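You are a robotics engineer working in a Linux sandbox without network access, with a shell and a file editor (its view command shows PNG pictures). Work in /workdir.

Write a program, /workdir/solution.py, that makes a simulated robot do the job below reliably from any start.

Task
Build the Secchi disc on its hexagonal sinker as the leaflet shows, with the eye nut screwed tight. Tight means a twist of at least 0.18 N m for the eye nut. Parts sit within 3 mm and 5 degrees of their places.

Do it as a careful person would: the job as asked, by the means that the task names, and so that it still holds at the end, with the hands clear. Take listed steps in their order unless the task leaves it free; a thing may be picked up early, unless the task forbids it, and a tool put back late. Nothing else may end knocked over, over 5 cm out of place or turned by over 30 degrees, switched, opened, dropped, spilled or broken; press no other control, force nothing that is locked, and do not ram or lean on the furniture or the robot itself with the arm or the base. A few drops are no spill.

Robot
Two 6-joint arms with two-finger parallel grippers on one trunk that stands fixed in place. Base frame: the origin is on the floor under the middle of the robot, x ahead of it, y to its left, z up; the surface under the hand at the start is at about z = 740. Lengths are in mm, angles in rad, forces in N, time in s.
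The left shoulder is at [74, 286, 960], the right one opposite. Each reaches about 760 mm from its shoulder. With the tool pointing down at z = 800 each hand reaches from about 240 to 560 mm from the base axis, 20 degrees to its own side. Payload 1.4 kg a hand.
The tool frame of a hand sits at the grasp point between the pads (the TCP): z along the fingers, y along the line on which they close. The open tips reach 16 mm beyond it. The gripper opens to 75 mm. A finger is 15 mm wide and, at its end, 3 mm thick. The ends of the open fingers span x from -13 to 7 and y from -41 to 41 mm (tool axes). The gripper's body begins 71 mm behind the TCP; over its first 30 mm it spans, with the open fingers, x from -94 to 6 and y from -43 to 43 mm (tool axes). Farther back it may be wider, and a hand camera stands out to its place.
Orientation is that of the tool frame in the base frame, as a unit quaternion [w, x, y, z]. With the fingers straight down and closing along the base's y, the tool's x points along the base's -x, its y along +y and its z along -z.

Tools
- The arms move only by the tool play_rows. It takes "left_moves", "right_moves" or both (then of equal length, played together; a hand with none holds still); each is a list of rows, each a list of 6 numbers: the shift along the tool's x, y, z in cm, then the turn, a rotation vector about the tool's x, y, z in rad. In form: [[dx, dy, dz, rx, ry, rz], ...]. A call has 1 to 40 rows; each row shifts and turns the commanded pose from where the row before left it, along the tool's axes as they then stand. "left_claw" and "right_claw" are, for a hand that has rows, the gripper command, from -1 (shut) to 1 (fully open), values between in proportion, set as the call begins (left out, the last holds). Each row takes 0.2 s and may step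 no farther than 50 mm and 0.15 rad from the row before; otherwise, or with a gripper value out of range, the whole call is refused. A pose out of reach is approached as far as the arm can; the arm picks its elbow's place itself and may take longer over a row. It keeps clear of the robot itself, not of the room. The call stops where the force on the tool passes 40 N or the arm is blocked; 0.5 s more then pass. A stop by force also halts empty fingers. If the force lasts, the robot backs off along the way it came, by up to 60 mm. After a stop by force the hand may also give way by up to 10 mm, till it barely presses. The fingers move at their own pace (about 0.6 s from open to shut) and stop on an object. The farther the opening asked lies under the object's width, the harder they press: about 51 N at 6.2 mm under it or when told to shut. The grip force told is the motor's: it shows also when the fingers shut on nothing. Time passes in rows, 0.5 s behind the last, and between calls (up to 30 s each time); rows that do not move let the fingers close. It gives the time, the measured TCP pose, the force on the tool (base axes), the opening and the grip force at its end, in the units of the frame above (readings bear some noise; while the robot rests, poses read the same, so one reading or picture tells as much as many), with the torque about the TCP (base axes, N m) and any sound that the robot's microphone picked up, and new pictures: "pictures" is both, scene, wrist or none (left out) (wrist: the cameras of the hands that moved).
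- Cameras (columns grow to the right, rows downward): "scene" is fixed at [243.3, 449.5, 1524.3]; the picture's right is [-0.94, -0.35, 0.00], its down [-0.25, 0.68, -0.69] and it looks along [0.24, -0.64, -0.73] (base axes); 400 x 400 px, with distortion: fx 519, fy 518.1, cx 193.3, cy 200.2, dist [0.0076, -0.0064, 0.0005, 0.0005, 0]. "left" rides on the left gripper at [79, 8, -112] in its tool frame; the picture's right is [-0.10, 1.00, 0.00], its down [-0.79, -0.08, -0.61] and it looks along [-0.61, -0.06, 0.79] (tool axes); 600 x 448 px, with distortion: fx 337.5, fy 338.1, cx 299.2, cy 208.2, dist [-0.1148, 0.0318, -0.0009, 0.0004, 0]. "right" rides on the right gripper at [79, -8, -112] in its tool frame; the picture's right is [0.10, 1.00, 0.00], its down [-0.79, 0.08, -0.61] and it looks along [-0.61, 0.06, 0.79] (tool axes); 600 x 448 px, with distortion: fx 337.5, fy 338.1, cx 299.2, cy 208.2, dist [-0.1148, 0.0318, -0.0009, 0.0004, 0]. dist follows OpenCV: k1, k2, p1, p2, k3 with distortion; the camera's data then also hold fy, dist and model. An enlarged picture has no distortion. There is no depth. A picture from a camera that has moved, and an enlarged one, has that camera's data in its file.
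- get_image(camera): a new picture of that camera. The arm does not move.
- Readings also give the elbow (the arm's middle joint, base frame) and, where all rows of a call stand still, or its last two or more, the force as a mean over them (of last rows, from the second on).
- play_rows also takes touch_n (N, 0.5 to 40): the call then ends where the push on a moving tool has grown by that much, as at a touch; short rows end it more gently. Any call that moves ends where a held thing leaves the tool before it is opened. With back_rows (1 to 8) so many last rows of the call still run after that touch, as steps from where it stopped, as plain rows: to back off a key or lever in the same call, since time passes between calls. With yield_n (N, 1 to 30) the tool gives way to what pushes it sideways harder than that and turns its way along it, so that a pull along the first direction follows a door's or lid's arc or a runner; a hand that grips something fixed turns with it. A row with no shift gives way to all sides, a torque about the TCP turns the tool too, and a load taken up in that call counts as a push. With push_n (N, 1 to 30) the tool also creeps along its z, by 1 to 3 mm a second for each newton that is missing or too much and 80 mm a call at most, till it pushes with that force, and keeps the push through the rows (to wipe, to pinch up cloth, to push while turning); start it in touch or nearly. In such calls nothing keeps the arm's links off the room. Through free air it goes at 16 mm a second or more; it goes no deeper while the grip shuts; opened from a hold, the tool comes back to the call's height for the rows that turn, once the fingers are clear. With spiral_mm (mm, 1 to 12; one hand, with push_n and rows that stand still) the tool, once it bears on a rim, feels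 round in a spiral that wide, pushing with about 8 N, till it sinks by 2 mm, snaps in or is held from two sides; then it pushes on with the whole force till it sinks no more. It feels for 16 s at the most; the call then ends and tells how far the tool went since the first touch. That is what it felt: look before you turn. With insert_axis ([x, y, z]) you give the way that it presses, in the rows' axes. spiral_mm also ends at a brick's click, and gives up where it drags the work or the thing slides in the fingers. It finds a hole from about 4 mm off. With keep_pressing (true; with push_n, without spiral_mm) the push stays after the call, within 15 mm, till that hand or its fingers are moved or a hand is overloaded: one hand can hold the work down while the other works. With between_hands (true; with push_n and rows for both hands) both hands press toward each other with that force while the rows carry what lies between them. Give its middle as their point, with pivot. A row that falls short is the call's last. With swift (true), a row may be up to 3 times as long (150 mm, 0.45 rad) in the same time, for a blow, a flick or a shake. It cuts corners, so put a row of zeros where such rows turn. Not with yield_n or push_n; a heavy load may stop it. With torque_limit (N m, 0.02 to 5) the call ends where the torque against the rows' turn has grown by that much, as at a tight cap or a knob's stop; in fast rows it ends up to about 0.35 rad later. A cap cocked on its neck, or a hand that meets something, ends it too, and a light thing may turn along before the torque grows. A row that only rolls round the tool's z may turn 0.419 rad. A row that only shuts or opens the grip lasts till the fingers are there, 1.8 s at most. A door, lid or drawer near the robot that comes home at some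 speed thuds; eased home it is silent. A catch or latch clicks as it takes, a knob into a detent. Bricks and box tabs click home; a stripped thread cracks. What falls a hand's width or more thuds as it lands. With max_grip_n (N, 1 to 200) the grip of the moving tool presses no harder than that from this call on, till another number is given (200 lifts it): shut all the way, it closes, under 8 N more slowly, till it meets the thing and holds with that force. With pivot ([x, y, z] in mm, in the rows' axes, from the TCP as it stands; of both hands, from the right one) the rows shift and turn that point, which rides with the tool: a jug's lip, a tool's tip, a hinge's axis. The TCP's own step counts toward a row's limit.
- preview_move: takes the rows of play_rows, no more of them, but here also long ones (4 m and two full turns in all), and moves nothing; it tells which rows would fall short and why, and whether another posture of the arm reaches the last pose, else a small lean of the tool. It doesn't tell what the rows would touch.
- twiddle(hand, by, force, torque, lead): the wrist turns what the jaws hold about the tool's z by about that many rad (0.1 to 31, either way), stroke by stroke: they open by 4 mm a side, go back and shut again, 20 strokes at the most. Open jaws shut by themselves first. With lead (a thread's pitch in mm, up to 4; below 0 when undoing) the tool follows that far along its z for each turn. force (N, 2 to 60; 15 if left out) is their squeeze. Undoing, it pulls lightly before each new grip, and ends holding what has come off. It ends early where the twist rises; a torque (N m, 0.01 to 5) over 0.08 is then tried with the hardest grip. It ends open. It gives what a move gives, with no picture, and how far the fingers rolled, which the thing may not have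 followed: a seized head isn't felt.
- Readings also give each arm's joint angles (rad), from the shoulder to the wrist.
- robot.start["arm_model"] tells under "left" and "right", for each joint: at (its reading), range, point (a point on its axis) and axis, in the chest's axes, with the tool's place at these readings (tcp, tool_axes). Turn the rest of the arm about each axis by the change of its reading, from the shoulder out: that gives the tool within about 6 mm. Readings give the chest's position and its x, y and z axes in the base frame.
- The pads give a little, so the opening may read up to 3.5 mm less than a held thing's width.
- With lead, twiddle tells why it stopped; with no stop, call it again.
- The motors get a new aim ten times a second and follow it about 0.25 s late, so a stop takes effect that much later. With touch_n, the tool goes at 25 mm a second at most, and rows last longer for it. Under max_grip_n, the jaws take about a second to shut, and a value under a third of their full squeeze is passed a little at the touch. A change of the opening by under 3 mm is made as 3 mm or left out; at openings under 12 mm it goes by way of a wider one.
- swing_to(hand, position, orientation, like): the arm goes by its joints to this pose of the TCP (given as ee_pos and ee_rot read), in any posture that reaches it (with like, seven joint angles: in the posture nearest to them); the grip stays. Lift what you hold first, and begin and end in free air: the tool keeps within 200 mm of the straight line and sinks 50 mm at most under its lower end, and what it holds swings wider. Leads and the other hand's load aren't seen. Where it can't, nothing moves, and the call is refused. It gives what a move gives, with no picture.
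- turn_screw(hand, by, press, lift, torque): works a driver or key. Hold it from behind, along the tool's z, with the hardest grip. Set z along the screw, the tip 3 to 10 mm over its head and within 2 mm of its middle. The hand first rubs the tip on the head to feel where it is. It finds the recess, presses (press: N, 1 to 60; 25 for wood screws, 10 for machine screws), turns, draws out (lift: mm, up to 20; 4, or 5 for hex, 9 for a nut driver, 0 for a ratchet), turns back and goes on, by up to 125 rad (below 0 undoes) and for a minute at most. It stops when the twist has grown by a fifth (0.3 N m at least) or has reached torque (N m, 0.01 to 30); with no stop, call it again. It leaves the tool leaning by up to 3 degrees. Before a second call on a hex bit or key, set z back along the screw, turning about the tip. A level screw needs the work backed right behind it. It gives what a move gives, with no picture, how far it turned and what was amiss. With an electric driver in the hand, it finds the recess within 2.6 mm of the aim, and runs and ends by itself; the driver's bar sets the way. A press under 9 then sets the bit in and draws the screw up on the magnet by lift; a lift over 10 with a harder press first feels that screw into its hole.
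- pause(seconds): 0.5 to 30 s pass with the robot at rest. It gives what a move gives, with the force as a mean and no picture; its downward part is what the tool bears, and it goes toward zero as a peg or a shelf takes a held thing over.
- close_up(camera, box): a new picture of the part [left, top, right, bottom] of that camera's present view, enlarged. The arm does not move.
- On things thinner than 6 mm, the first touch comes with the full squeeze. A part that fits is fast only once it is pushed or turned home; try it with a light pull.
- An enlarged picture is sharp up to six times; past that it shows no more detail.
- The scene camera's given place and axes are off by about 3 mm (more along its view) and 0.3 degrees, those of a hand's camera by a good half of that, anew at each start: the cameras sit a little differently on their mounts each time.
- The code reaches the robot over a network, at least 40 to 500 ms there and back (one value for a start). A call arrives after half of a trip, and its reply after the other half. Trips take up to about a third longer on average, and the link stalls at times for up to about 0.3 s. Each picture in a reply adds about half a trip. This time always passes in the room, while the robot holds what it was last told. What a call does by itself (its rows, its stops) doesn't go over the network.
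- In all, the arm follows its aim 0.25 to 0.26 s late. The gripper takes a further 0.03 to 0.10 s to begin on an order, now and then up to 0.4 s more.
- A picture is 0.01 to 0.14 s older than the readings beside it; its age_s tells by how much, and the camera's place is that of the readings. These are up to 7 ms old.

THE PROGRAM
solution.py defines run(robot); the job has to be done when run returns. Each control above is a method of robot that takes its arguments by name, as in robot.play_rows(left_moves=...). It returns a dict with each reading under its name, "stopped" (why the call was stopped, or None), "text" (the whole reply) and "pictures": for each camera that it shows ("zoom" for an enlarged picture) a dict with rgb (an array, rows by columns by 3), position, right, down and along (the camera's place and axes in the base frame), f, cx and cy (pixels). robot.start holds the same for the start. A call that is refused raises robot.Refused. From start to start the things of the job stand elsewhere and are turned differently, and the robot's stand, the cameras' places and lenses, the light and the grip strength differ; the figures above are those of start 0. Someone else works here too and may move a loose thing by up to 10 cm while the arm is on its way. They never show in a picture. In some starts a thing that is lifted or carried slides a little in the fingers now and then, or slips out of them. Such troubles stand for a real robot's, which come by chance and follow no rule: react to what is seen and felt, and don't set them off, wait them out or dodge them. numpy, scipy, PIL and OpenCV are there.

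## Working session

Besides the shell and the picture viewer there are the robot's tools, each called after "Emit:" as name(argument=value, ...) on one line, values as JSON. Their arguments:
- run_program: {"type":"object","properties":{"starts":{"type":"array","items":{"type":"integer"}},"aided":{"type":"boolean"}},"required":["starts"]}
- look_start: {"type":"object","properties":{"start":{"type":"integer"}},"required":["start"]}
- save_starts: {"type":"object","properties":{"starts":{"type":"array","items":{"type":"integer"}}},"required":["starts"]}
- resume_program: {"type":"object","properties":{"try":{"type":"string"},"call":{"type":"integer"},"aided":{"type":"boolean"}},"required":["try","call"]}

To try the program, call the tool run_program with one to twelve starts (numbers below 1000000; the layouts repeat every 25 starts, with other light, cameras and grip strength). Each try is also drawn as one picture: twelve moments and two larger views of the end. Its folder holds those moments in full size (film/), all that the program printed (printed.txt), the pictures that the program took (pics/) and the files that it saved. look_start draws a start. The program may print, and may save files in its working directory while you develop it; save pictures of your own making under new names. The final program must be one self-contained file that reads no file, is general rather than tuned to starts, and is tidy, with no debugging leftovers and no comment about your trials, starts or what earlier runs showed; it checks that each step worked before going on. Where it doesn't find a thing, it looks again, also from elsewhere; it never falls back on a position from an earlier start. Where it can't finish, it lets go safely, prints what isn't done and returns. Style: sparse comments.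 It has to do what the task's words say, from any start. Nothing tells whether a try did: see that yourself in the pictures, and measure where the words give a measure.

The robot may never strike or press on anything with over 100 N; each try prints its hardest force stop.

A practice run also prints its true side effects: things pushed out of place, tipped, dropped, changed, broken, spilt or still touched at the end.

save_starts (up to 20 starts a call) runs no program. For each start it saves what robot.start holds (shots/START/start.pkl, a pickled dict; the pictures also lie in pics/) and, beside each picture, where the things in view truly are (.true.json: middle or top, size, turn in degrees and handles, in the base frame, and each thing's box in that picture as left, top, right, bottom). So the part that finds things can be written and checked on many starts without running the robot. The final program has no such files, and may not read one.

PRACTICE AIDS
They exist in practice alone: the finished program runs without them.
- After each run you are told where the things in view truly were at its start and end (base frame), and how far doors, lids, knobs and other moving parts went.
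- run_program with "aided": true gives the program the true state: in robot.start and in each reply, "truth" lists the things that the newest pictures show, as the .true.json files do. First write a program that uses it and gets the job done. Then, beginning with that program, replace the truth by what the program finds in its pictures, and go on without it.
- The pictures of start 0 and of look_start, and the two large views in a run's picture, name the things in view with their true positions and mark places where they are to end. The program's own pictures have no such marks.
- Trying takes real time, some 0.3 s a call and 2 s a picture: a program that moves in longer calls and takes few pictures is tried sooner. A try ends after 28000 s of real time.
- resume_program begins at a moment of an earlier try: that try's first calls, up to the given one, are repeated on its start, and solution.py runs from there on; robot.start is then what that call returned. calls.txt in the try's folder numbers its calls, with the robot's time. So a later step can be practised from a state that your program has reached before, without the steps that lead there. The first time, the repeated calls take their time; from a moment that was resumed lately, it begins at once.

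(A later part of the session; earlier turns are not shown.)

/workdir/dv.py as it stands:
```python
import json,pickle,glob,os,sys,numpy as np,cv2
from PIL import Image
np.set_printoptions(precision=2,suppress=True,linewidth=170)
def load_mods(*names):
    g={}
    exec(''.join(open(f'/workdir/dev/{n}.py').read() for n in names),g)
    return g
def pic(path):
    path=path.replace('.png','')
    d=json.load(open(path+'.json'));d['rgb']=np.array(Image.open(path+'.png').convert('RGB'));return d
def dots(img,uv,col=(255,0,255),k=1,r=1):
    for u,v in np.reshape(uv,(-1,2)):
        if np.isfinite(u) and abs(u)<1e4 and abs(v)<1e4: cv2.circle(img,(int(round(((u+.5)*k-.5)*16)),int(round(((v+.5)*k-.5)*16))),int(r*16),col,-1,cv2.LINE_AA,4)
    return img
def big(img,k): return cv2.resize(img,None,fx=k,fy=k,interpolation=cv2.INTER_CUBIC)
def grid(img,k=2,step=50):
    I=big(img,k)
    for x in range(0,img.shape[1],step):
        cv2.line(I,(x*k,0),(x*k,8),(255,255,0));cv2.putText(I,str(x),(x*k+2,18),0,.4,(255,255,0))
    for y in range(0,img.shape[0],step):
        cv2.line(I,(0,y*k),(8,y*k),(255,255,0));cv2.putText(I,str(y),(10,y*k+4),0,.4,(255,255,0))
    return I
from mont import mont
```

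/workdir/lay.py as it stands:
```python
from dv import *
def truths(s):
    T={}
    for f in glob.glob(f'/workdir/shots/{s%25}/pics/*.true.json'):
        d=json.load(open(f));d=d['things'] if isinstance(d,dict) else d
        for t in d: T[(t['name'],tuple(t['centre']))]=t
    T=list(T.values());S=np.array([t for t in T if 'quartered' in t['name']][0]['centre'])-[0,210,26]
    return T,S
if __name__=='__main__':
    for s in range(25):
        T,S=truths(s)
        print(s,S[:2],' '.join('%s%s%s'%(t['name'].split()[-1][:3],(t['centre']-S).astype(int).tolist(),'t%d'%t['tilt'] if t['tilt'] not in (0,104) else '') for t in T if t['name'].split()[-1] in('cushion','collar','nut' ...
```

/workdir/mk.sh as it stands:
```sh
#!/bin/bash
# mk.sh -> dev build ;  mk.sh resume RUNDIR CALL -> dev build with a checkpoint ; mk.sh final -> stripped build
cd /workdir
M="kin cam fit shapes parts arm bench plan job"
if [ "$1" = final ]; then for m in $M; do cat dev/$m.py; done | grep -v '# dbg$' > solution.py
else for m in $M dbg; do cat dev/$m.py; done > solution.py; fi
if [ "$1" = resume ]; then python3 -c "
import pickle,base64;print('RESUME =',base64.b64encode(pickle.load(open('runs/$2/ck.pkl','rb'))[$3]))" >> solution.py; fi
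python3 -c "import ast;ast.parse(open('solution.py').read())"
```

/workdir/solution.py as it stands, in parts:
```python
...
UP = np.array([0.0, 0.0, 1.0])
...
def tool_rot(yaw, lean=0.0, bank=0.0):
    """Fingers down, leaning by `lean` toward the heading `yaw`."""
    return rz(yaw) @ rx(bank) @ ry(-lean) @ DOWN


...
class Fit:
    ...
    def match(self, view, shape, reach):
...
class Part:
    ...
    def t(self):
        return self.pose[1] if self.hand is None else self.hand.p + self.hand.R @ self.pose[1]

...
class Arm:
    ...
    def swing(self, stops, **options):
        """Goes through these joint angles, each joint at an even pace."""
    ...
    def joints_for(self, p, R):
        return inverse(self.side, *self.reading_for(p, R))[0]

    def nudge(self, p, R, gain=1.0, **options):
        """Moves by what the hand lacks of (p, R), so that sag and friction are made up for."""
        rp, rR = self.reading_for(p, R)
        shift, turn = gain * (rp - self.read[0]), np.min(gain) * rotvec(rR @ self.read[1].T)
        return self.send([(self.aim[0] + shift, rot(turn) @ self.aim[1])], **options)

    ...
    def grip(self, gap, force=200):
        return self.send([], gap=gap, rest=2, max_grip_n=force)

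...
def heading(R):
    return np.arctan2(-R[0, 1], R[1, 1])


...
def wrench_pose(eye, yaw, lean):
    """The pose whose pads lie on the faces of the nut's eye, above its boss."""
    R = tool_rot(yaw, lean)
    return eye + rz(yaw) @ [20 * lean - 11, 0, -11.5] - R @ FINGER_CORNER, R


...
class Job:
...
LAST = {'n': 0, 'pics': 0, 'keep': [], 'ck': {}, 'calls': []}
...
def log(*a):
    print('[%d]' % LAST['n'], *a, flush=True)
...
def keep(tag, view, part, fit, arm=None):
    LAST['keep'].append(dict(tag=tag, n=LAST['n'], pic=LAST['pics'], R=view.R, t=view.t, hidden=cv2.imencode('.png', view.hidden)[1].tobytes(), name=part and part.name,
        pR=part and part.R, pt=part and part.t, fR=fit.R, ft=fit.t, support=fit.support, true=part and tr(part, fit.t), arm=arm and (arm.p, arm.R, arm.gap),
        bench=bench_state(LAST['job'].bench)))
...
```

```bash
cd /workdir && ls runs | tail -12; for s in 147 142 132 153 173; do echo == $s; grep -E '\] (turn|stroke)' runs/024_start$s/printed.txt | tail -22 | cut -c1-110; done
```

```text
022_start128
023_start100
024_start132
024_start142
024_start143
024_start144
024_start147
024_start151
024_start153
024_start154
024_start162
024_start173
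== 147
[482] turn -1.67 12 0.05 7.5 [-9.2  2.5 -1.2] [-0.54 -0.51 -1.09]
[486] stroke 7.5 0.01 ERR [0. 0. 1.] yaw 41.0 tilt 0
[487] turn 0.38 12 0.14 7.5 [ 4.3 -3.3  0.3] [-0.07  0.64 -0.35]
[488] turn 0.03 12 0.14 7.5 [ 5.7 -3.8  0.3] [-0.84 -0.16 -0.45]
[489] turn -0.32 12 0.1 7.5 [ 6.2 -4.8  1.1] [-0.46  0.59 -0.23]
[490] turn -0.67 12 0.09 7.5 [ 1.  -0.8  0.4] [-1.09 -0.14 -0.67]
[491] turn -1.02 12 0.13 7.5 [-8.2  2.6 -0.3] [-0.49  0.3  -1.3 ]
[492] turn -1.37 12 0.16 7.5 [ 7.2 -3.2  0.5] [-0.25  0.13 -0.51]
[493] turn -1.67 12 0.09 7.5 [-0.3 -0.6 -0.1] [-0.25  0.01 -0.98]
[497] stroke 7.5 -0.01 ERR [0.  0.  0.4] yaw -139.0 tilt 0
[498] turn 0.38 12 0.12 7.5 [ 7.5 -5.1  0.9] [-0.27  0.74  0.05]
[499] turn 0.03 12 0.11 7.5 [-6.1  3.7  0.8] [-1.62 -0.96 -0.79]
[500] turn -0.32 12 0.17 7.5 [ 6.7 -3.5  1.8] [-0.97  0.3  -0.12]
[501] turn -0.67 12 0.07 7.5 [ 2.7 -1.   0.7] [-0.88  0.66 -0.28]
[502] turn -1.02 12 0.13 7.5 [-1.8  1.6 -0.5] [-1.13  0.52 -0.84]
[503] turn -1.37 12 0.06 7.5 [ 1.5 -0.5  0.2] [-0.22  0.52 -0.45]
[504] turn -1.67 12 0.07 7.5 [-7.   1.8 -1. ] [ 0.1   0.39 -0.94]
[509] stroke 7.1 0.02 ERR [0.  0.  0.8] yaw 43.0 tilt 0
[510] turn 0.38 12 0.42 7.5 [ 2.6 -2.6  1.3] [0.45 0.51 0.43]
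[511] turn 0.35 22 0.46 7.5 [ 4.8 -3.4  1.5] [0.74 1.27 0.6 ]
[512] turn 0.32 27 0.49 7.5 [ 2.1 -2.3  2.1] [0.46 0.47 0.15]
[513] turn 0.29 32 0.53 7.5 [ 2.  -2.6  1.6] [ 0.16 -0.07  0.26]
== 142
[521] turn 0.98 12 0.07 7.6 [-1.9 -1.9  0.3] [-1.35 -0.71 -0.36]
[522] turn 0.63 12 0.1 7.6 [-0.7 -1.7  2.3] [-1.46 -0.41 -0.37]
[523] turn 0.28 12 0.08 7.6 [-2.5 -2.6  1.4] [-0.93 -0.39 -0.66]
[524] turn -0.07 12 0.07 7.6 [-1.4 -0.4  1.1] [-0.27 -0.55 -0.64]
[525] turn -0.42 12 0.05 7.6 [-4.7 -4.1 -0.4] [-0.38 -0.1  -0.71]
[526] turn -0.72 12 0.06 7.6 [-5.4 -4.3 -0.5] [ 0.04  0.18 -0.81]
[531] stroke 7.8 0.02 ERR [0.  0.  1.5] yaw 96.0 tilt 0
[532] turn 1.33 12 0.1 7.8 [6.6 3.  1.3] [-0.41  0.43 -1.36]
[533] turn 0.98 12 0.08 7.8 [ 0.2 -0.1 -0.4] [-0.24 -0.24 -1.86]
[534] turn 0.63 12 0.05 7.8 [2.5 0.4 0.5] [ 0.24 -0.53 -1.76]
[535] turn 0.28 12 0.07 7.8 [-2.5 -1.4 -1.2] [ 0.17 -0.2  -1.45]
[536] turn -0.07 12 0.04 7.8 [1.1 0.7 0.2] [ 0.86 -0.78 -1.54]
[537] turn -0.42 12 0.07 7.8 [-1.6 -3.2 -4. ] [ 0.32 -0.64 -1.67]
[538] turn -0.72 12 0.09 7.8 [ 2.4  0.2 -3.5] [ 0.65 -0.45 -1.3 ]
[546] stroke 7.2 0.07 ERR [0.  0.  1.9] yaw -83.0 tilt 0
[547] turn 1.33 12 0.32 7.2 [-2.9 -2.2  0.4] [-0.97 -0.02 -0.05]
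[548] turn 1.3 22 0.35 7.2 [ 1.1 -1.  -0.1] [-1.11  0.48  0.01]
[549] turn 1.27 27 0.4 7.2 [ 0.7 -1.3  1.4] [-1.05  0.46 -0.04]
[550] turn 1.24 32 0.43 7.2 [0.7 0.3 0.1] [-0.86  0.34 -0.05]
[551] turn 1.21 37 0.39 7.2 [ 2.2 -0.5  2.5] [-0.83  0.09 -0.04]
[552] turn 1.18 42 0.48 7.2 [ 2.2 -1.2  2.1] [-0.61 -0.25 -0.11]
[553] turn 1.15 47 0.58 7.2 [-0.4 -1.7  0.5] [-0.56 -0.28 -0.01]
== 132
[1043] turn -0.32 12 0.06 7.5 [-1.9 -2.   0.3] [-0.14 -0.11  0.45]
[1044] turn -0.62 12 0.08 7.5 [-4.5 -5.1  0.1] [ 0.21 -0.15 -0.09]
[1050] stroke 7.6 -0.07 ERR [0.  0.  1.3] yaw 101.0 tilt 0
[1051] turn 1.43 12 0.08 7.5 [4.4 1.9 3.4] [0.06 0.74 3.16]
[1052] turn 1.08 12 0.08 7.5 [2.9 0.3 3.4] [0.27 0.34 2.57]
[1053] turn 0.73 12 0.13 7.5 [-3.4 -2.   4.3] [0.57 0.24 2.24]
[1054] turn 0.38 12 0.09 7.5 [-3.9 -2.2  2.3] [ 0.82 -0.66  1.77]
[1055] turn 0.03 12 0.04 7.5 [-5.9 -5.   1.8] [0.76 0.09 1.73]
[1056] turn -0.32 12 0.1 7.5 [-7.9 -5.8  0.7] [ 1.55 -1.2   1.36]
[1057] turn -0.62 12 0.12 7.5 [7.7 5.8 4.9] [ 2.36 -1.39  1.67]
[1066] stroke 7.6 0.05 ERR [0.  0.  1.7] yaw -78.0 tilt 0
[1067] turn 1.43 12 0.3 8.2 [3.7 2.5 1.7] [0.1 0.  1.6]
[1068] turn 1.4 22 0.38 7.3 [ 2.8 -0.4  1.3] [-0.02  0.19  1.35]
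[1069] turn 1.37 27 0.4 7.3 [4.8 2.  2.2] [ 0.17 -0.11  1.44]
[1070] turn 1.34 32 0.36 7.3 [2.8 0.5 1.4] [-0.05  0.07  1.12]
[1071] turn 1.31 37 0.45 7.3 [ 1.3 -1.9  0.6] [-0.16 -0.04  1.43]
[1072] turn 1.28 42 0.44 7.3 [ 1.9 -0.5  1.4] [-0.08 -0.04  1.44]
[1073] turn 1.25 47 0.39 7.2 [3.9 0.5 2.5] [0.   0.05 1.23]
[1074] turn 1.22 52 0.38 7.2 [ 2.  -0.7  2.5] [-0.1   0.11  1.17]
[1075] turn 1.19 57 0.34 7.2 [4.3 0.  4.9] [-0.02 -0.02  0.98]
[1076] turn 1.16 62 0.4 7.2 [ 1.8 -0.5  3.9] [-0.13  0.02  0.98]
[1077] turn 1.13 67 0.55 7.3 [-0.1 -2.2  2.6] [-0.26 -0.13  0.6 ]
== 153
[605] turn -1.13 12 0.11 7.0 [-6.7  3.5 -2.8] [-0.52 -0.18 -1.74]
[606] turn -1.48 12 0.08 7.0 [-3.2  1.  -4.5] [-0.2   0.26 -1.61]
[607] turn -1.78 12 0.1 7.0 [-1.7 -0.6 -3.5] [ 0.56  0.22 -1.35]
[611] stroke 7.0 -0.01 ERR [0.  0.  0.5] yaw -145.0 tilt 0
[612] turn 0.27 12 0.11 7.0 [ 6.8 -6.6  1.2] [ 1.   -0.27 -0.01]
[613] turn -0.08 12 0.05 7.0 [ 0.6 -1.1 -2. ] [ 0.41 -1.02 -0.34]
[614] turn -0.43 12 0.11 7.0 [10.2 -6.7 -0.1] [-0.05 -1.49  0.08]
[615] turn -0.78 12 0.11 7.0 [ 4.6 -2.7 -0.2] [ 0.03 -0.73 -0.07]
[616] turn -1.13 12 0.16 7.0 [-8.8  3.  -3.3] [-0.01 -0.76 -1.08]
[617] turn -1.48 12 0.11 7.0 [-7.7  2.5 -4.9] [-0.85 -0.77 -0.93]
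[618] turn -1.78 12 0.09 7.0 [-7.1  1.9 -4.7] [-0.81 -0.7  -0.94]
[623] stroke 7.6 -0.03 ERR [0.  0.  0.9] yaw 35.0 tilt 0
[624] turn 0.27 12 0.09 7.6 [ 2.1 -3.4  0.6] [ 1.42 -0.21  0.47]
[625] turn -0.08 12 0.08 7.6 [ 3.6 -3.4  0.7] [ 1.08 -0.78  0.27]
[626] turn -0.43 12 0.1 7.6 [ 2.7 -2.9  0.4] [ 0.94 -0.73  0.48]
[627] turn -0.78 12 0.15 7.6 [ 1.2 -1.2  0.2] [ 0.06 -1.31  0.04]
[628] turn -1.13 12 0.17 7.8 [-2.7  0.1  0.5] [ 0.24 -1.13 -0.31]
[629] turn -1.48 12 0.4 7.3 [-1.2 -0.6 -1.2] [-0.06 -1.56 -0.1 ]
[630] turn -1.51 22 0.4 7.3 [ 1.9 -3.5  0.8] [ 0.04 -1.29 -0.04]
[631] turn -1.54 27 0.45 7.3 [-0.5 -2.3  0.1] [ 0.02 -1.05 -0.18]
[632] turn -1.57 32 0.44 7.3 [-1.6 -2.   0.1] [ 0.09 -0.96 -0.24]
[633] turn -1.6 37 0.5 7.3 [-2.9 -2.  -0.1] [-0.13 -0.88 -0.23]
== 173
[483] turn -0.54 12 0.11 7.2 [ -8.6 -11.9  -0.4] [ 0.34 -0.72 -0.09]
[484] turn -0.6 12 0.04 7.2 [ 9.4  8.8 -0.4] [ 0.96 -0.8   1.08]
[488] stroke 13.3 -0.11 ERR [0.  0.  0.5] yaw 102.0 tilt 0
[489] turn 1.53 22 0.04 7.6 [5.4 0.4 0.4] [-0.57  0.79 -2.6 ]
[490] turn 1.18 12 0.11 7.9 [6.3 2.6 0.5] [ 0.5  -0.36 -2.12]
[491] turn 0.83 12 0.05 7.9 [11.   4.9 -3.2] [ 0.38 -1.17 -1.07]
[492] turn 0.48 12 0.14 7.9 [3.5 1.4 0.4] [-0.26  0.14 -2.03]
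[493] turn 0.13 12 0.02 7.9 [-1.4 -0.3  1.2] [-2.83 -1.09 -0.97]
[494] turn -0.22 12 0.19 7.9 [-5.7 -7.4  0.9] [-1.86  1.38 -1.15]
[495] turn -0.57 12 0.09 7.9 [ 6.1  7.2 -0.2] [ 1.89 -0.5  -1.3 ]
[496] turn -0.6 12 0.06 7.9 [-3.8 -6.4 -1.5] [ 0.26 -0.77 -1.97]
[500] stroke 16.6 0.02 ERR [ 0.   0.  -0.1] yaw -72.0 tilt 0
[501] turn 1.53 22 0.07 7.6 [ 1.4  0.6 -0.3] [-0.72 -0.27 -3.67]
[502] turn 1.18 12 0.09 7.6 [ 6.3  2.1 -0.3] [ 0.01  0.04 -2.94]
[503] turn 0.83 12 0.09 7.6 [ 3.8  1.5 -1. ] [ 0.27 -0.3  -2.88]
[504] turn 0.48 12 0.13 7.6 [ 0.7 -0.4  0.6] [-0.55 -0.16 -2.81]
[505] turn 0.13 12 0.15 7.6 [-0.8 -1.6 -0.8] [-3.35 -1.1  -1.68]
[506] turn -0.22 12 0.12 7.6 [-1.8 -1.3  0.8] [-3.24  1.46 -1.42]
[507] turn -0.57 12 0.08 7.6 [-9.5 -9.7 -0.3] [-0.59  1.07 -2.  ]
[508] turn -0.6 12 0.12 7.6 [ 9.1 10.4 -0.7] [-0.27  0.49 -1.  ]
[513] stroke 7.6 0.09 ERR [0.  0.  0.3] yaw 90.0 tilt 0
[514] turn 1.21 12 0.6 7.9 [ 9.8  1.  -1.2] [-0.56  0.24 -2.79]
```

```bash
cd /workdir && for s in 142 132 147 153; do echo == $s; grep -E 'STEP|sweep' runs/024_start$s/printed.txt | tail -5 | cut -c1-190; done; python3 lay.py | head -30; grep -n "142\|travel right\|grasp eye" runs/024_start142/printed.txt | grep -E "grasp eye|travel" | sed -n 1,200p | tail -60 | cut -c1-140 | head -50
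```

```text
== 142
[357] STEP ['cushion', 'disc', 'cushion', 'collar'] board [492.0, -20.0, 757.0] -90.0 cpu 23
[403] STEP ['cushion', 'disc', 'cushion', 'collar', 'eye nut'] board [492.0, -20.0, 757.0] -90.0 cpu 24
[403] sweep right [ 6.45  0.45  1.68 -0.72]
[559] STEP ['cushion', 'disc', 'cushion', 'collar'] board [492.0, -20.0, 757.0] -90.0 cpu 26
[559] STEP ['cushion', 'disc', 'cushion', 'collar', 'eye nut'] board [492.0, -20.0, 757.0] -90.0 cpu 26
== 132
[809] STEP ['cushion', 'disc', 'cushion', 'collar'] board [492.0, 30.0, 757.0] -90.0 cpu 45
[902] STEP ['cushion', 'disc', 'cushion', 'collar', 'eye nut'] board [492.0, 30.0, 757.0] -90.0 cpu 53
[902] sweep right [ 6.45  0.45  1.78 -0.62]
[1083] STEP ['cushion', 'disc', 'cushion', 'collar'] board [492.0, 30.0, 757.0] -90.0 cpu 55
[1083] STEP ['cushion', 'disc', 'cushion', 'collar', 'eye nut'] board [492.0, 30.0, 757.0] -90.0 cpu 55
== 147
[314] STEP ['cushion', 'disc', 'cushion', 'collar'] board [492.0, 130.0, 757.0] -90.0 cpu 17
[360] STEP ['cushion', 'disc', 'cushion', 'collar', 'eye nut'] board [492.0, 130.0, 757.0] -90.0 cpu 17
[360] sweep left [ 6.45  0.45  0.73 -1.67]
[519] STEP ['cushion', 'disc', 'cushion', 'collar'] board [492.0, 130.0, 757.0] -90.0 cpu 19
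[519] STEP ['cushion', 'disc', 'cushion', 'collar', 'eye nut'] board [492.0, 130.0, 757.0] -90.0 cpu 19
== 153
[354] STEP ['cushion', 'disc', 'cushion', 'collar'] board [492.0, 80.0, 757.0] -90.0 cpu 19
[404] STEP ['cushion', 'disc', 'cushion', 'collar', 'eye nut'] board [492.0, 80.0, 757.0] -90.0 cpu 20
[404] sweep left [ 6.45  0.45  0.62 -1.78]
[639] STEP ['cushion', 'disc', 'cushion', 'collar'] board [492.0, 80.0, 757.0] -90.0 cpu 22
[639] STEP ['cushion', 'disc', 'cushion', 'collar', 'eye nut'] board [492.0, 80.0, 757.0] -90.0 cpu 22
0 [ 492. -120.] cus[-59,76,4] cus[-39,-98,4] col[12,-249,-4] nut[-41,-162,9]
1 [492. -20.] cus[-27,-177,4] cus[-52,85,4] col[-96,-176,4] nut[-8,-59,9]
2 [492. -70.] cus[23,-126,4] cus[-49,-88,4] col[-99,-246,-4] nut[-43,-238,1]
3 [492.  30.] cus[-71,-57,4] cus[-88,-132,4] col[62,-247,-4] nut[-11,-58,9]
4 [492. -20.] cus[7,-169,4] cus[-103,-150,4] col[32,-224,1]t21 nut[-84,-217,5]t117
5 [542.  30.] cus[4,81,4] cus[-64,-81,4] col[-15,-224,1]t21 nut[86,-253,1]
6 [ 542. -120.] cus[16,-248,-4] cus[-52,83,4] col[-109,-60,3]t29 nut[12,76,9]
7 [492. -20.] cus[23,-132,4] cus[-108,-153,3]t28 col[1,86,4] nut[-81,-233,4]t114
8 [ 492. -120.] cus[86,-236,-4] cus[-1,60,4] col[22,-208,4] nut[-68,-220,4]t89
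9 [542.  30.] cus[59,-223,2]t20 cus[-60,-68,4] col[-6,84,4] nut[-88,-115,9]
10 [492. -70.] cus[-61,-97,4] cus[16,-200,4] col[-61,71,4] nut[-79,-248,1]
11 [492.  30.] cus[-5,-122,4] cus[-71,-94,4] col[5,-228,1]t18 nut[89,-236,1]
12 [492.  80.] cus[71,-223,1]t20 cus[-47,-249,-4] col[-95,-157,4] nut[-55,-64,9]
13 [ 492. -120.] cus[38,-250,-4] cus[-96,-196,4] col[-9,72,4] nut[-3,-190,9]
14 [492. -20.] cus[-12,-76,4] cus[-81,-169,4] col[-42,-250,-4] nut[28,-253,1]
15 [492. -70.] cus[-28,-91,4] cus[-85,-54,4] col[-5,-188,4] nut[-78,-236,1]
16 [492. -20.] cus[-52,92,4] cus[-65,-60,4] col[-102,-199,4] nut[-3,-127,9]
17 [492. -70.] cus[-10,69,4] cus[-108,126,3]t26 col[52,-240,-4] nut[-104,-220,4]t89
18 [542. -70.] cus[-109,-59,2]t24 cus[-58,63,4] col[-47,-63,4] nut[-121,-200,1]t101
19 [492.  30.] cus[76,-246,-4] cus[-11,-91,4] col[-5,-224,1]t20 nut[-96,-228,2]t98
20 [542.  30.] cus[-21,-242,-4] cus[-43,88,4] col[-113,-195,2]t22 nut[-23,-162,9]
21 [492. -70.] cus[24,-118,4] cus[-108,117,3]t25 col[-43,56,4] nut[-75,-57,9]
22 [492.  80.] cus[-40,-108,4] cus[-1,66,4] col[17,-213,4] nut[-102,-122,4]t89
23 [592. -20.] cus[-57,-187,4] cus[-83,-245,-4] col[-102,-124,4] nut[-78,-54,9]
24 [492. -20.] cus[-62,-71,4] cus[-11,-238,-4] col[-56,-129,4] nut[10,-129,9]
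18:[19] travel right [-59.89 -10.67 123.04] 63.6 1
22:[22] travel right [-11.33  64.57  63.41] 18.1 2
35:[40] travel right [ -4.24  -2.36 122.11] 14.8 2
55:[67] travel right [-37.57 -19.91 133.75] 36.9 1
59:[70] travel right [-242.44 -362.42  232.97] 55.6 1
106:[134] travel right [-117.79  127.29   60.99] 14.9 1
119:[150] travel right [ -3.75  -2.37 122.66] 14.7 2
143:[182] travel right [-37.88 -19.21 161.89] 38.6 1
148:[186] travel right [  49.78 -237.4    55.27] 38.0 1
164:[202] travel right [ -21.2  -238.92  183.78] 60.3 1
168:[206] travel right [  47.07 -224.93   60.29] 35.5 1
181:[222] travel right [ -2.93  -1.49 121.6 ] 16.2 2
197:[252] travel right [-38.06 -19.5  170.15] 41.6 1
201:[255] grasp eye nut right 8.5 [-103.95 -217.55   14.96] 0.25 0.5 49.5
202:[256] travel right [-103.95 -217.55   59.96] 33.7 1
205:[259] grasp eye nut right 9.0 [ -99.45 -231.08   15.28] 0.3 0.5 22.9
206:[260] travel right [ -99.45 -231.08   60.28] 31.0 1
209:[263] grasp eye nut right 10.1 [-103.65 -218.08   15.28] 0.26 0.5 49.5
219:[274] travel right [-190.83 -205.41   40.75] 30.0 1
230:[285] grasp eye nut right 21.5 [-194.2  -198.5     9.46] -1.09 0.75 49.5
231:[285] travel right [-194.2  -198.5    54.46] 19.6 1
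234:[289] grasp eye nut right 22.5 [-194.03 -198.83    9.85] -1.06 0.75 49.5
235:[289] travel right [-194.03 -198.83   54.85] 27.6 1
238:[292] grasp eye nut right 22.4 [-194.16 -198.74    9.88] -1.06 0.75 49.5
239:[292] travel right [-194.16 -198.74   54.88] 27.6 1
242:[295] grasp eye nut right 22.6 [-194.14 -198.7     9.87] -1.07 0.75 49.5
243:[295] travel right [-194.14 -198.7    54.87] 27.6 1
246:[298] grasp eye nut right 22.7 [-194.28 -198.64    9.88] -1.06 0.75 49.5
247:[298] travel right [-194.28 -198.64   54.88] 27.5 1
250:[301] grasp eye nut right 22.7 [-194.21 -198.68    9.86] -1.06 0.75 49.5
251:[301] travel right [-194.21 -198.68   54.86] 27.5 1
256:[305] grasp eye nut right 22.7 [-194.36 -198.62    9.92] -1.06 0.75 49.5
257:[305] travel right [-194.36 -198.62   54.92] 30.6 1
260:[308] grasp eye nut right 22.8 [-193.92 -199.06    9.82] -1.07 0.75 49.5
261:[308] travel right [-193.92 -199.06   54.82] 30.6 1
264:[311] grasp eye nut right 22.9 [-193.9  -199.05    9.78] -1.07 0.75 49.5
265:[311] travel right [-193.9  -199.05   54.78] 30.6 1
268:[314] grasp eye nut right 22.8 [-193.92 -199.03    9.74] -1.07 0.75 49.5
269:[314] travel right [-193.92 -199.03   54.74] 30.7 1
272:[317] grasp eye nut right 22.5 [-193.84 -199.05    9.8 ] -1.07 0.75 49.5
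273:[317] travel right [-193.84 -199.05   54.8 ] 30.7 1
276:[320] grasp eye nut right 22.7 [-193.93 -199.02    9.77] -1.07 0.75 49.5
277:[320] travel right [-193.93 -199.02   54.77] 30.7 1
282:[324] grasp eye nut right 22.9 [-194.04 -198.94    9.79] -1.07 0.75 49.5
283:[324] travel right [-194.04 -198.94   54.79] 30.7 1
286:[327] grasp eye nut right 24.1 [-193.81 -198.78    9.71] -1.08 0.75 49.5
296:[338] travel right [-185.79 -214.07   61.86] 22.6 3
310:[357] grasp eye nut right 36.4 [-186.28 -205.85   32.86] -1.14 0.5 49.5
311:[357] travel right [-186.28 -205.85   77.86] 24.1 3
314:[362] grasp eye nut right 38.5 [-185.8  -203.61   31.17] -1.15 0.5 49.5
```

```bash
cd /workdir && cat > dev/exp.py <<'EOF'


def tell(job, tag):
    r = job.arms[1].robot.get_image(camera='left')
    log('TRUTH', tag, 'hand %.1f' % np.degrees(heading(job.arms[0].R)), 'tw', job.arms[0].twist, 'gap', job.arms[0].gap, [(t['name'][-8:], t['yaw'], t['centre'][2], t['tilt']) for t in LAST['T'] if 'leaf' not in t['name']])
_screw = Job.screw
def screw(self):
    other = self.arms[1]
    R = tool_rot(-1.15, 0.8)
    for z in (150, 60):
        other.swing([other.joints_for(np.array([-130.0, 300, z]), R)], rest=1)
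    tell(self, 'before')
    log(LAST['T'])
    out = _screw(self)
    tell(self, 'after')
    raise SystemExit
Job.screw = screw
def stroke(self, eye, yaw, last, lean):
    arm, force = self.arm, 12
    arm.grip(0, force)
    tell(self, 'stroke')
    while arm.twist < 0.9:
        if yaw < last + 0.01:
            return False
        resists = arm.gap > 10 or arm.twist > 0.25
        force = max(force + 5, 22) if resists else 12
        yaw = max(yaw - (0.03 if resists else 0.35), last)
        stopped = arm.nudge(*wrench_pose(eye, yaw, lean), 0.6 if resists else 1.0, turn=0.08, gap=0, max_grip_n=min(force, 50), rest=2 * resists)
        if arm.twist > 0.2 or resists:
            tell(self, 'F%d %s' % (force, arm.force))
    return True
Job.stroke = stroke
EOF
./mk.sh resume 024_start142 403 && cat dev/exp.py >> solution.py && head -5 runs/024_start142/calls.txt && sed -n 400,406p runs/024_start142/calls.txt | cut -c1-150
```

```text
1 3.2 s play_rows
2 4.5 s play_rows
3 8.5 s play_rows
4 8.7 s get_image
5 11.0 s get_image
400 455.6 s play_rows
401 458.3 s play_rows
402 458.4 s get_image
403 458.7 s close_up
404 460.7 s play_rows
405 463.8 s play_rows
406 463.9 s get_image
```

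Emit:
resume_program(try="024_start142", call=403, aided=true)

```text
start 142: the program ran to its end; ended at 771 s after 172 calls; force stops 0; side effects: none; picture: runs/025_start142/film.png
truly, at the start (base frame, mm): rubber cushion middle [482.0, -1.0, 752.0], turned 74.0 degrees; rubber cushion middle [384.0, 56.0, 751.0], turned 55.0 degrees; quartered disc middle [492.0, 140.0, 774.0], turned -90.0 degrees; brass collar middle [544.0, -310.0, 744.0], turned 96.0 degrees; eye nut middle [388.0, -290.0, 752.0], turned 124.0 degrees; hexagonal sinker middle [492.0, -70.0, 791.0], turned -90.0 degrees; green work board middle [492.0, -20.0, 757.0], turned -90.0 degrees; clipboard middle [550.0, 750.0, 859.0], turned -90.0 degrees
truly, at the end (base frame, mm): rubber cushion middle [493.0, -70.0, 810.0], turned 76.0 degrees; quartered disc middle [492.0, -70.0, 796.0], turned -93.0 degrees; brass collar middle [492.0, -70.0, 818.0], turned -174.0 degrees; eye nut middle [492.0, -70.0, 848.0], turned -112.0 degrees; hexagonal sinker middle [492.0, -70.0, 791.0], turned -92.0 degrees; green work board middle [492.0, -20.0, 757.0], turned -90.0 degrees; secchi disc leaflet middle [704.0, -5.0, 883.0], turned -90.0 degrees
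 ('rk board', -90.0, 757.0, 0)]
[558] TRUTH F22 [ 2.2 -1.1  0.1] hand 76.2 tw 0.46 gap 7.2 [(' cushion', 24.0, 782.0, 0), (' cushion', 76.0, 810.0, 0), ('red disc', -93.0, 796.0, 0), ('s collar', -174.0, 818.0, 0), ('eye nut', -102.0, 848.0, 0), ('l sinker', -92.0, 791.0, 0), ('rk board', -90.0, 757.0, 0)]
[560] TRUTH F27 [ 2.3 -1.2  0.1] hand 75.1 tw 0.55 gap 7.2 [(' cushion', 24.0, 782.0, 0), (' cushion', 76.0, 810.0, 0), ('red disc', -93.0, 796.0, 0), ('s collar', -174.0, 818.0, 0), ('eye nut', -103.0, 848.0, 0), ('l sinker', -92.0, 791.0, 0), ('rk board', -90.0, 757.0, 0)]
[562] TRUTH F32 [-0.2 -1.7 -1.4] hand 73.3 tw 0.64 gap 7.4 [(' cushion', 24.0, 782.0, 0), (' cushion', 76.0, 810.0, 0), ('red disc', -93.0, 796.0, 0), ('s collar', -174.0, 818.0, 0), ('eye nut', -105.0, 848.0, 0), ('l sinker', -92.0, 791.0, 0), ('rk board', -90.0, 757.0, 0)]
[564] TRUTH F37 [ 2.5 -0.5  0.1] hand 71.2 tw 0.72 gap 7.4 [(' cushion', 24.0, 782.0, 0), (' cushion', 76.0, 810.0, 0), ('red disc', -93.0, 796.0, 0), ('s collar', -174.0, 818.0, 0), ('eye nut', -107.0, 848.0, 0), ('l sinker', -92.0, 791.0, 0), ('rk board', -90.0, 757.0, 0)]
[566] TRUTH F42 [ 3.3 -0.1 -1. ] hand 68.7 tw 0.7 gap 7.4 [(' cushion', 24.0, 782.0, 0), (' cushion', 76.0, 810.0, 0), ('red disc', -93.0, 796.0, 0), ('s collar', -174.0, 818.0, 0), ('eye nut', -109.0, 848.0, 0), ('l sinker', -92.0, 791.0, 0), ('rk board', -90.0, 757.0, 0)]
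[568] TRUTH F47 [-1.6 -1.9 -2.5] hand 67.9 tw 0.8 gap 7.4 [(' cushion', 24.0, 782.0, 0), (' cushion', 76.0, 810.0, 0), ('red disc', -93.0, 796.0, 0), ('s collar', -174.0, 818.0, 0), ('eye nut', -110.0, 848.0, 0), ('l sinker', -92.0, 791.0, 0), ('rk board', -90.0, 757.0, 0)]
[570] TRUTH F52 [ 1.6 -1.7 -1.2] hand 65.9 tw 0.88 gap 7.6 [(' cushion', 24.0, 782.0, 0), (' cushion', 76.0, 810.0, 0), ('red disc', -93.0, 796.0, 0), ('s collar', -174.0, 818.0, 0), ('eye nut', -111.0, 848.0, 0), ('l sinker', -92.0, 792.0, 0), ('rk board', -90.0, 757.0, 0)]
[572] TRUTH F57 [-0.6 -2.7 -2.8] hand 64.2 tw 0.92 gap 7.8 [(' cushion', 24.0, 782.0, 0), (' cushion', 76.0, 810.0, 0), ('red disc', -93.0, 796.0, 0), ('s collar', -174.0, 818.0, 0), ('eye nut', -112.0, 848.0, 0), ('l sinker', -92.0, 792.0, 0), ('rk board', -90.0, 757.0, 0)]
[575] TRUTH after hand 59.4 tw 0.04 gap 54.3 [(' cushion', 24.0, 782.0, 0), (' cushion', 76.0, 810.0, 0), ('red disc', -93.0, 796.0, 0), ('s collar', -174.0, 818.0, 0), ('eye nut', -112.0, 848.0, 0), ('l sinker', -92.0, 791.0, 0), ('rk board', -90.0, 757.0, 0)]
```

```bash
cd /workdir && grep TRUTH runs/025_start142/printed.txt | sed -E "s/[(']//g; s/, 0\)//g; s/\.0//g" | cut -c1-200 | (head -3; echo ...; tail -16)
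```

```text
[406] TRUTH before hand 27.8 tw 02 gap 74.9 [ cushion, 27, 782,  cushion, 80, 810, red disc, -89, 796, s collar, -169, 818, eye nut, -63, 855, l sinker, -90, 791, rk board, -90, 757]
[414] TRUTH stroke hand 96.4 tw 0 gap 7.4 [ cushion, 27, 782,  cushion, 80, 810, red disc, -89, 796, s collar, -170, 818, eye nut, -84, 855, l sinker, -90, 791, rk board, -90, 757]
[425] TRUTH stroke hand 96.5 tw -01 gap 7.2 [ cushion, 27, 782,  cushion, 80, 810, red disc, -89, 796, s collar, -170, 818, eye nut, 96, 855, l sinker, -90, 791, rk board, -90, 757]
...
```

```bash
cd /workdir && grep TRUTH runs/025_start142/printed.txt | sed -E "s/[(']//g; s/, 0\)//g; s/\.0,/,/g" | cut -c1-200 | tail -n 20
```

```text
[448] TRUTH stroke hand 96.5 tw -0.03 gap 7.6 [ cushion, 26, 782,  cushion, 79, 810, red disc, -90, 796, s collar, -171, 818, eye nut, 96, 854, l sinker, -91, 791, rk board, -90, 757.0]
[460] TRUTH stroke hand 96.3 tw -0.05 gap 7.4 [ cushion, 26, 782,  cushion, 78, 810, red disc, -91, 796, s collar, -172, 818, eye nut, -84, 853, l sinker, -92, 791, rk board, -90, 757.0]
[471] TRUTH stroke hand 96.2 tw -0.01 gap 7.4 [ cushion, 25, 782,  cushion, 78, 810, red disc, -91, 796, s collar, -172, 818, eye nut, 96, 852, l sinker, -92, 791, rk board, -90, 757.0]
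[482] TRUTH stroke hand 96.3 tw 0.01 gap 7.6 [ cushion, 25, 782,  cushion, 78, 810, red disc, -91, 796, s collar, -172, 818, eye nut, -84, 852, l sinker, -92, 791, rk board, -90, 757.0]
[493] TRUTH stroke hand 96.1 tw -0.04 gap 7.6 [ cushion, 25, 782,  cushion, 78, 810, red disc, -91, 796, s collar, -172, 818, eye nut, 96, 851, l sinker, -92, 791, rk board, -90, 757.0]
[506] TRUTH stroke hand 96.5 tw -0.02 gap 7.4 [ cushion, 25, 782,  cushion, 78, 810, red disc, -91, 796, s collar, -172, 818, eye nut, -84, 850, l sinker, -92, 791, rk board, -90, 757.0]
[517] TRUTH stroke hand 96.4 tw -0.03 gap 7.4 [ cushion, 25, 782,  cushion, 77, 810, red disc, -92, 796, s collar, -172, 818, eye nut, 96, 850, l sinker, -91, 791, rk board, -90, 757.0]
[530] TRUTH stroke hand 96.4 tw -0.04 gap 7.0 [ cushion, 25, 782,  cushion, 77, 810, red disc, -92, 796, s collar, -173, 818, eye nut, -84, 849, l sinker, -91, 791, rk board, -90, 757.0]
[541] TRUTH stroke hand 96.5 tw -0.02 gap 7.4 [ cushion, 25, 782,  cushion, 77, 810, red disc, -92, 796, s collar, -173, 818, eye nut, 96, 849, l sinker, -92, 791, rk board, -90, 757.0]
[554] TRUTH stroke hand 96.8 tw 0.04 gap 7.0 [ cushion, 24, 782,  cushion, 76, 810, red disc, -93, 796, s collar, -174, 818, eye nut, -83, 848, l sinker, -92, 791, rk board, -90, 757.0]
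[556] TRUTH F12 [-4.8 -3.  -0.1] hand 78.5 tw 0.35 gap 7.2 [ cushion, 24, 782,  cushion, 76, 810, red disc, -93, 796, s collar, -174, 818, eye nut, -100, 848, l sinker, -92, 791, rk board, -90, 757.0]
[558] TRUTH F22 [ 2.2 -1.1  0.1] hand 76.2 tw 0.46 gap 7.2 [ cushion, 24, 782,  cushion, 76, 810, red disc, -93, 796, s collar, -174, 818, eye nut, -102, 848, l sinker, -92, 791, rk board, -90, 757.0]
[560] TRUTH F27 [ 2.3 -1.2  0.1] hand 75.1 tw 0.55 gap 7.2 [ cushion, 24, 782,  cushion, 76, 810, red disc, -93, 796, s collar, -174, 818, eye nut, -103, 848, l sinker, -92, 791, rk board, -90, 757.0]
[562] TRUTH F32 [-0.2 -1.7 -1.4] hand 73.3 tw 0.64 gap 7.4 [ cushion, 24, 782,  cushion, 76, 810, red disc, -93, 796, s collar, -174, 818, eye nut, -105, 848, l sinker, -92, 791, rk board, -90, 757.0]
[564] TRUTH F37 [ 2.5 -0.5  0.1] hand 71.2 tw 0.72 gap 7.4 [ cushion, 24, 782,  cushion, 76, 810, red disc, -93, 796, s collar, -174, 818, eye nut, -107, 848, l sinker, -92, 791, rk board, -90, 757.0]
[566] TRUTH F42 [ 3.3 -0.1 -1. ] hand 68.7 tw 0.7 gap 7.4 [ cushion, 24, 782,  cushion, 76, 810, red disc, -93, 796, s collar, -174, 818, eye nut, -109, 848, l sinker, -92, 791, rk board, -90, 757.0]
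[568] TRUTH F47 [-1.6 -1.9 -2.5] hand 67.9 tw 0.8 gap 7.4 [ cushion, 24, 782,  cushion, 76, 810, red disc, -93, 796, s collar, -174, 818, eye nut, -110, 848, l sinker, -92, 791, rk board, -90, 757.0]
[570] TRUTH F52 [ 1.6 -1.7 -1.2] hand 65.9 tw 0.88 gap 7.6 [ cushion, 24, 782,  cushion, 76, 810, red disc, -93, 796, s collar, -174, 818, eye nut, -111, 848, l sinker, -92, 792, rk board, -90, 757.0]
[572] TRUTH F57 [-0.6 -2.7 -2.8] hand 64.2 tw 0.92 gap 7.8 [ cushion, 24, 782,  cushion, 76, 810, red disc, -93, 796, s collar, -174, 818, eye nut, -112, 848, l sinker, -92, 792, rk board, -90, 757.0]
[575] TRUTH after hand 59.4 tw 0.04 gap 54.3 [ cushion, 24, 782,  cushion, 76, 810, red disc, -93, 796, s collar, -174, 818, eye nut, -112, 848, l sinker, -92, 791, rk board, -90, 757.0]
```

```bash
cd /workdir && ./mk.sh && cat > t.py <<'EOF'
import pickle, numpy as np, re, glob
exec(open('solution.py').read())
for run in sorted(glob.glob('runs/024_start*')):
    K = pickle.load(open(run+'/keep.pkl','rb'))
    L = open(run+'/printed.txt').read().splitlines()
    out=[]
    for i,l in enumerate(L):
        m = re.match(r'\[(\d+)\] grasp (.*?) (left|right) \S+ \[(.*?)\] (\S+) (\S+)', l)
        if m and 'travel' in L[i+1]:
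            n=int(m[1]); p=np.array(m[4].split(),float)+45*UP
            ks=[k for k in K if k['tag']=='measure' and n<k['n']<=n+8]
            if not ks: continue
            k=ks[0]
            # tool axes from the full camera: approximate by lean and heading
            c=[c for c in K if c['tag']=='cal' and n<c['n']<=k['n']]
            if not c: continue
            c=c[-1]; s=1 if m[3]=='left' else -1
            C=np.array([[-0.1*s,1,0],[-0.79,-0.08*s,-0.61],[-0.61,-0.06*s,0.79]]).T
            u,_,vt=np.linalg.svd(C); C=u@vt
            R=c['R']@C.T
            tcp=k['t']-R@[79,8*s,-112]
            out.append('%s %s lean %.2f/%s d=%s'%(n,m[2][:3],np.arctan2(-R[2,0],-R[2,2]),m[6],np.round(tcp-p)))
    print(run[-3:], ' | '.join(out[:14]))
EOF
OMP_NUM_THREADS=1 python3 t.py
```

```text
132 17 cus lean 0.51/0.51 d=[-1.  3. -4.] | 84 col lean 0.64/0.64 d=[ 1. -1.  4.] | 117 dis lean 0.62/0.63 d=[ 2.  1. -3.] | 151 dis lean 0.62/0.63 d=[ 2. -1. -3.] | 203 cus lean 0.83/0.84 d=[2. 4. 4.] | 269 col lean 0.48/0.49 d=[-1.  4. -1.] | 337 eye lean 0.49/0.5 d=[ 2.  5. -1.] | 387 eye lean 0.50/0.5 d=[ 1.  6. -0.] | 423 eye lean 0.50/0.5 d=[-1.  4. -1.] | 575 eye lean 0.51/0.5 d=[3. 5. 1.] | 635 eye lean 0.50/0.5 d=[2. 3. 2.] | 668 eye lean 0.63/0.63 d=[4. 1. 3.] | 708 eye lean 0.49/0.5 d=[5. 1. 5.] | 745 eye lean 0.50/0.5 d=[-0.  1.  4.]
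142 21 cus lean 0.51/0.5 d=[ 2. -1.  5.] | 75 dis lean 0.74/0.75 d=[-2. -1. -1.] | 132 cus lean 0.81/0.81 d=[-2. -1.  1.] | 185 col lean 0.49/0.48 d=[-0.  3.  4.] | 205 col lean 0.20/0.19 d=[-1.  1.  3.] | 255 eye lean 0.49/0.5 d=[-1.  1. -0.] | 259 eye lean 0.50/0.5 d=[-0.  2.  2.] | 285 eye lean 0.38/0.75 d=[-29.  -5.  -5.] | 289 eye lean 0.38/0.75 d=[-29.  -5.  -6.] | 292 eye lean 0.38/0.75 d=[-29.  -5.  -6.] | 295 eye lean 0.38/0.75 d=[-29.  -5.  -6.] | 298 eye lean 0.38/0.75 d=[-29.  -5.  -6.] | 301 eye lean 0.38/0.75 d=[-29.  -5.  -6.] | 305 eye lean 0.60/0.75 d=[-15.  -2.  10.]
143 17 cus lean 0.51/0.52 d=[-1.  0. -3.] | 69 cus lean 0.76/0.77 d=[-2.  2. -2.] | 96 col lean 0.51/0.51 d=[-2.  3.  4.] | 130 dis lean 0.74/0.75 d=[-2.  1. -5.] | 205 cus lean 0.51/0.51 d=[-0.  3.  3.] | 247 col lean 0.50/0.51 d=[-3.  1. -3.] | 291 eye lean 0.74/0.75 d=[-2.  1. -1.] | 295 eye lean 0.49/0.5 d=[-1.  3. -2.] | 323 eye lean 0.74/0.75 d=[-2.  2. -0.] | 357 eye lean 0.50/0.5 d=[-1.  0.  1.]
144 19 cus lean 0.53/0.52 d=[ 3. -2.  1.] | 29 cus lean 0.51/0.52 d=[ 3.  1. -4.] | 85 dis lean 0.49/0.5 d=[ 1. -2. -5.] | 140 cus lean 0.67/0.68 d=[-1.  4.  0.] | 197 col lean 0.28/0.28 d=[1. 1. 2.] | 248 eye lean 0.49/0.5 d=[-4.  3. -2.] | 284 eye lean 0.75/0.75 d=[-1. -1.  2.] | 317 eye lean 0.63/0.63 d=[3. 3. 3.]
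147 17 cus lean 0.52/0.51 d=[-2.  4.  3.] | 74 cus lean 0.52/0.51 d=[1. 2. 6.] | 110 dis lean 0.49/0.5 d=[-4.  1.  0.] | 160 cus lean 0.50/0.5 d=[1. 3. 2.] | 222 col lean 0.62/0.62 d=[-0.  5. -1.] | 227 col lean 0.64/0.64 d=[ 2.  1. -5.] | 279 eye lean 0.75/0.75 d=[-5.  2. -3.] | 314 eye lean 0.50/0.5 d=[2. 2. 5.]
151 20 cus lean 0.51/0.51 d=[-1.  0.  2.] | 79 eye lean 0.49/0.5 d=[-4.  1. -5.] | 126 dis lean 0.62/0.63 d=[-5. -2. -2.] | 178 cus lean 0.51/0.51 d=[-1.  1.  2.] | 223 col lean 0.48/0.49 d=[-1.  1. -2.] | 272 eye lean 0.74/0.75 d=[-0. -2.  0.] | 303 eye lean 0.64/0.63 d=[ 1. -0.  6.]
153 20 cus lean 0.52/0.52 d=[ 1. -1.  0.] | 87 eye lean 0.50/0.5 d=[-3.  0. -0.] | 122 dis lean 0.49/0.5 d=[-4.  1. -4.] | 194 cus lean 0.52/0.51 d=[1. 2. 5.] | 241 col lean 0.62/0.61 d=[ 0. -1.  2.] | 256 col lean 0.64/0.65 d=[-1. -1. -2.] | 313 eye lean 0.75/0.75 d=[-1.  3.  2.] | 354 eye lean 0.64/0.63 d=[1. 0. 5.]
154 17 cus lean 0.50/0.51 d=[ 2.  4. -4.] | 23 cus lean 0.51/0.51 d=[ 2. -0.  1.] | 100 dis lean 0.62/0.63 d=[-0. -1. -4.] | 152 cus lean 0.51/0.51 d=[ 2. -0.  2.] | 213 col lean 0.15/0.16 d=[1. 2. 3.] | 237 col lean 0.46/0.46 d=[-1. -1.  3.] | 288 eye lean 0.19/0.2 d=[-1. -0. -4.] | 292 eye lean 0.34/0.35 d=[-1. -3. -2.] | 319 eye lean 0.75/0.75 d=[-1. -1.  3.] | 357 eye lean 0.49/0.5 d=[ 0. -1.  2.]
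162 18 cus lean 0.48/0.49 d=[0. 2. 1.] | 105 eye lean 0.50/0.5 d=[-4.  6.  2.] | 141 dis lean 0.49/0.5 d=[-4. -2. -3.] | 193 cus lean 0.77/0.76 d=[-1.  2.  4.] | 267 col lean 0.50/0.51 d=[-7.  4.  1.] | 314 eye lean 0.75/0.75 d=[-1.  4. -0.] | 350 eye lean 0.75/0.75 d=[-2.  1.  7.]
173 17 cus lean 0.75/0.76 d=[-1.  4. -5.] | 70 eye lean 0.49/0.5 d=[-2.  4. -1.] | 103 dis lean 0.74/0.75 d=[-0.  1. -5.] | 157 cus lean 0.76/0.76 d=[ 2. -2.  3.] | 199 col lean 0.73/0.74 d=[-2.  3. -3.] | 255 eye lean 0.75/0.75 d=[ 2. -1.  1.] | 291 eye lean 0.75/0.75 d=[-0.  2.  1.]
```

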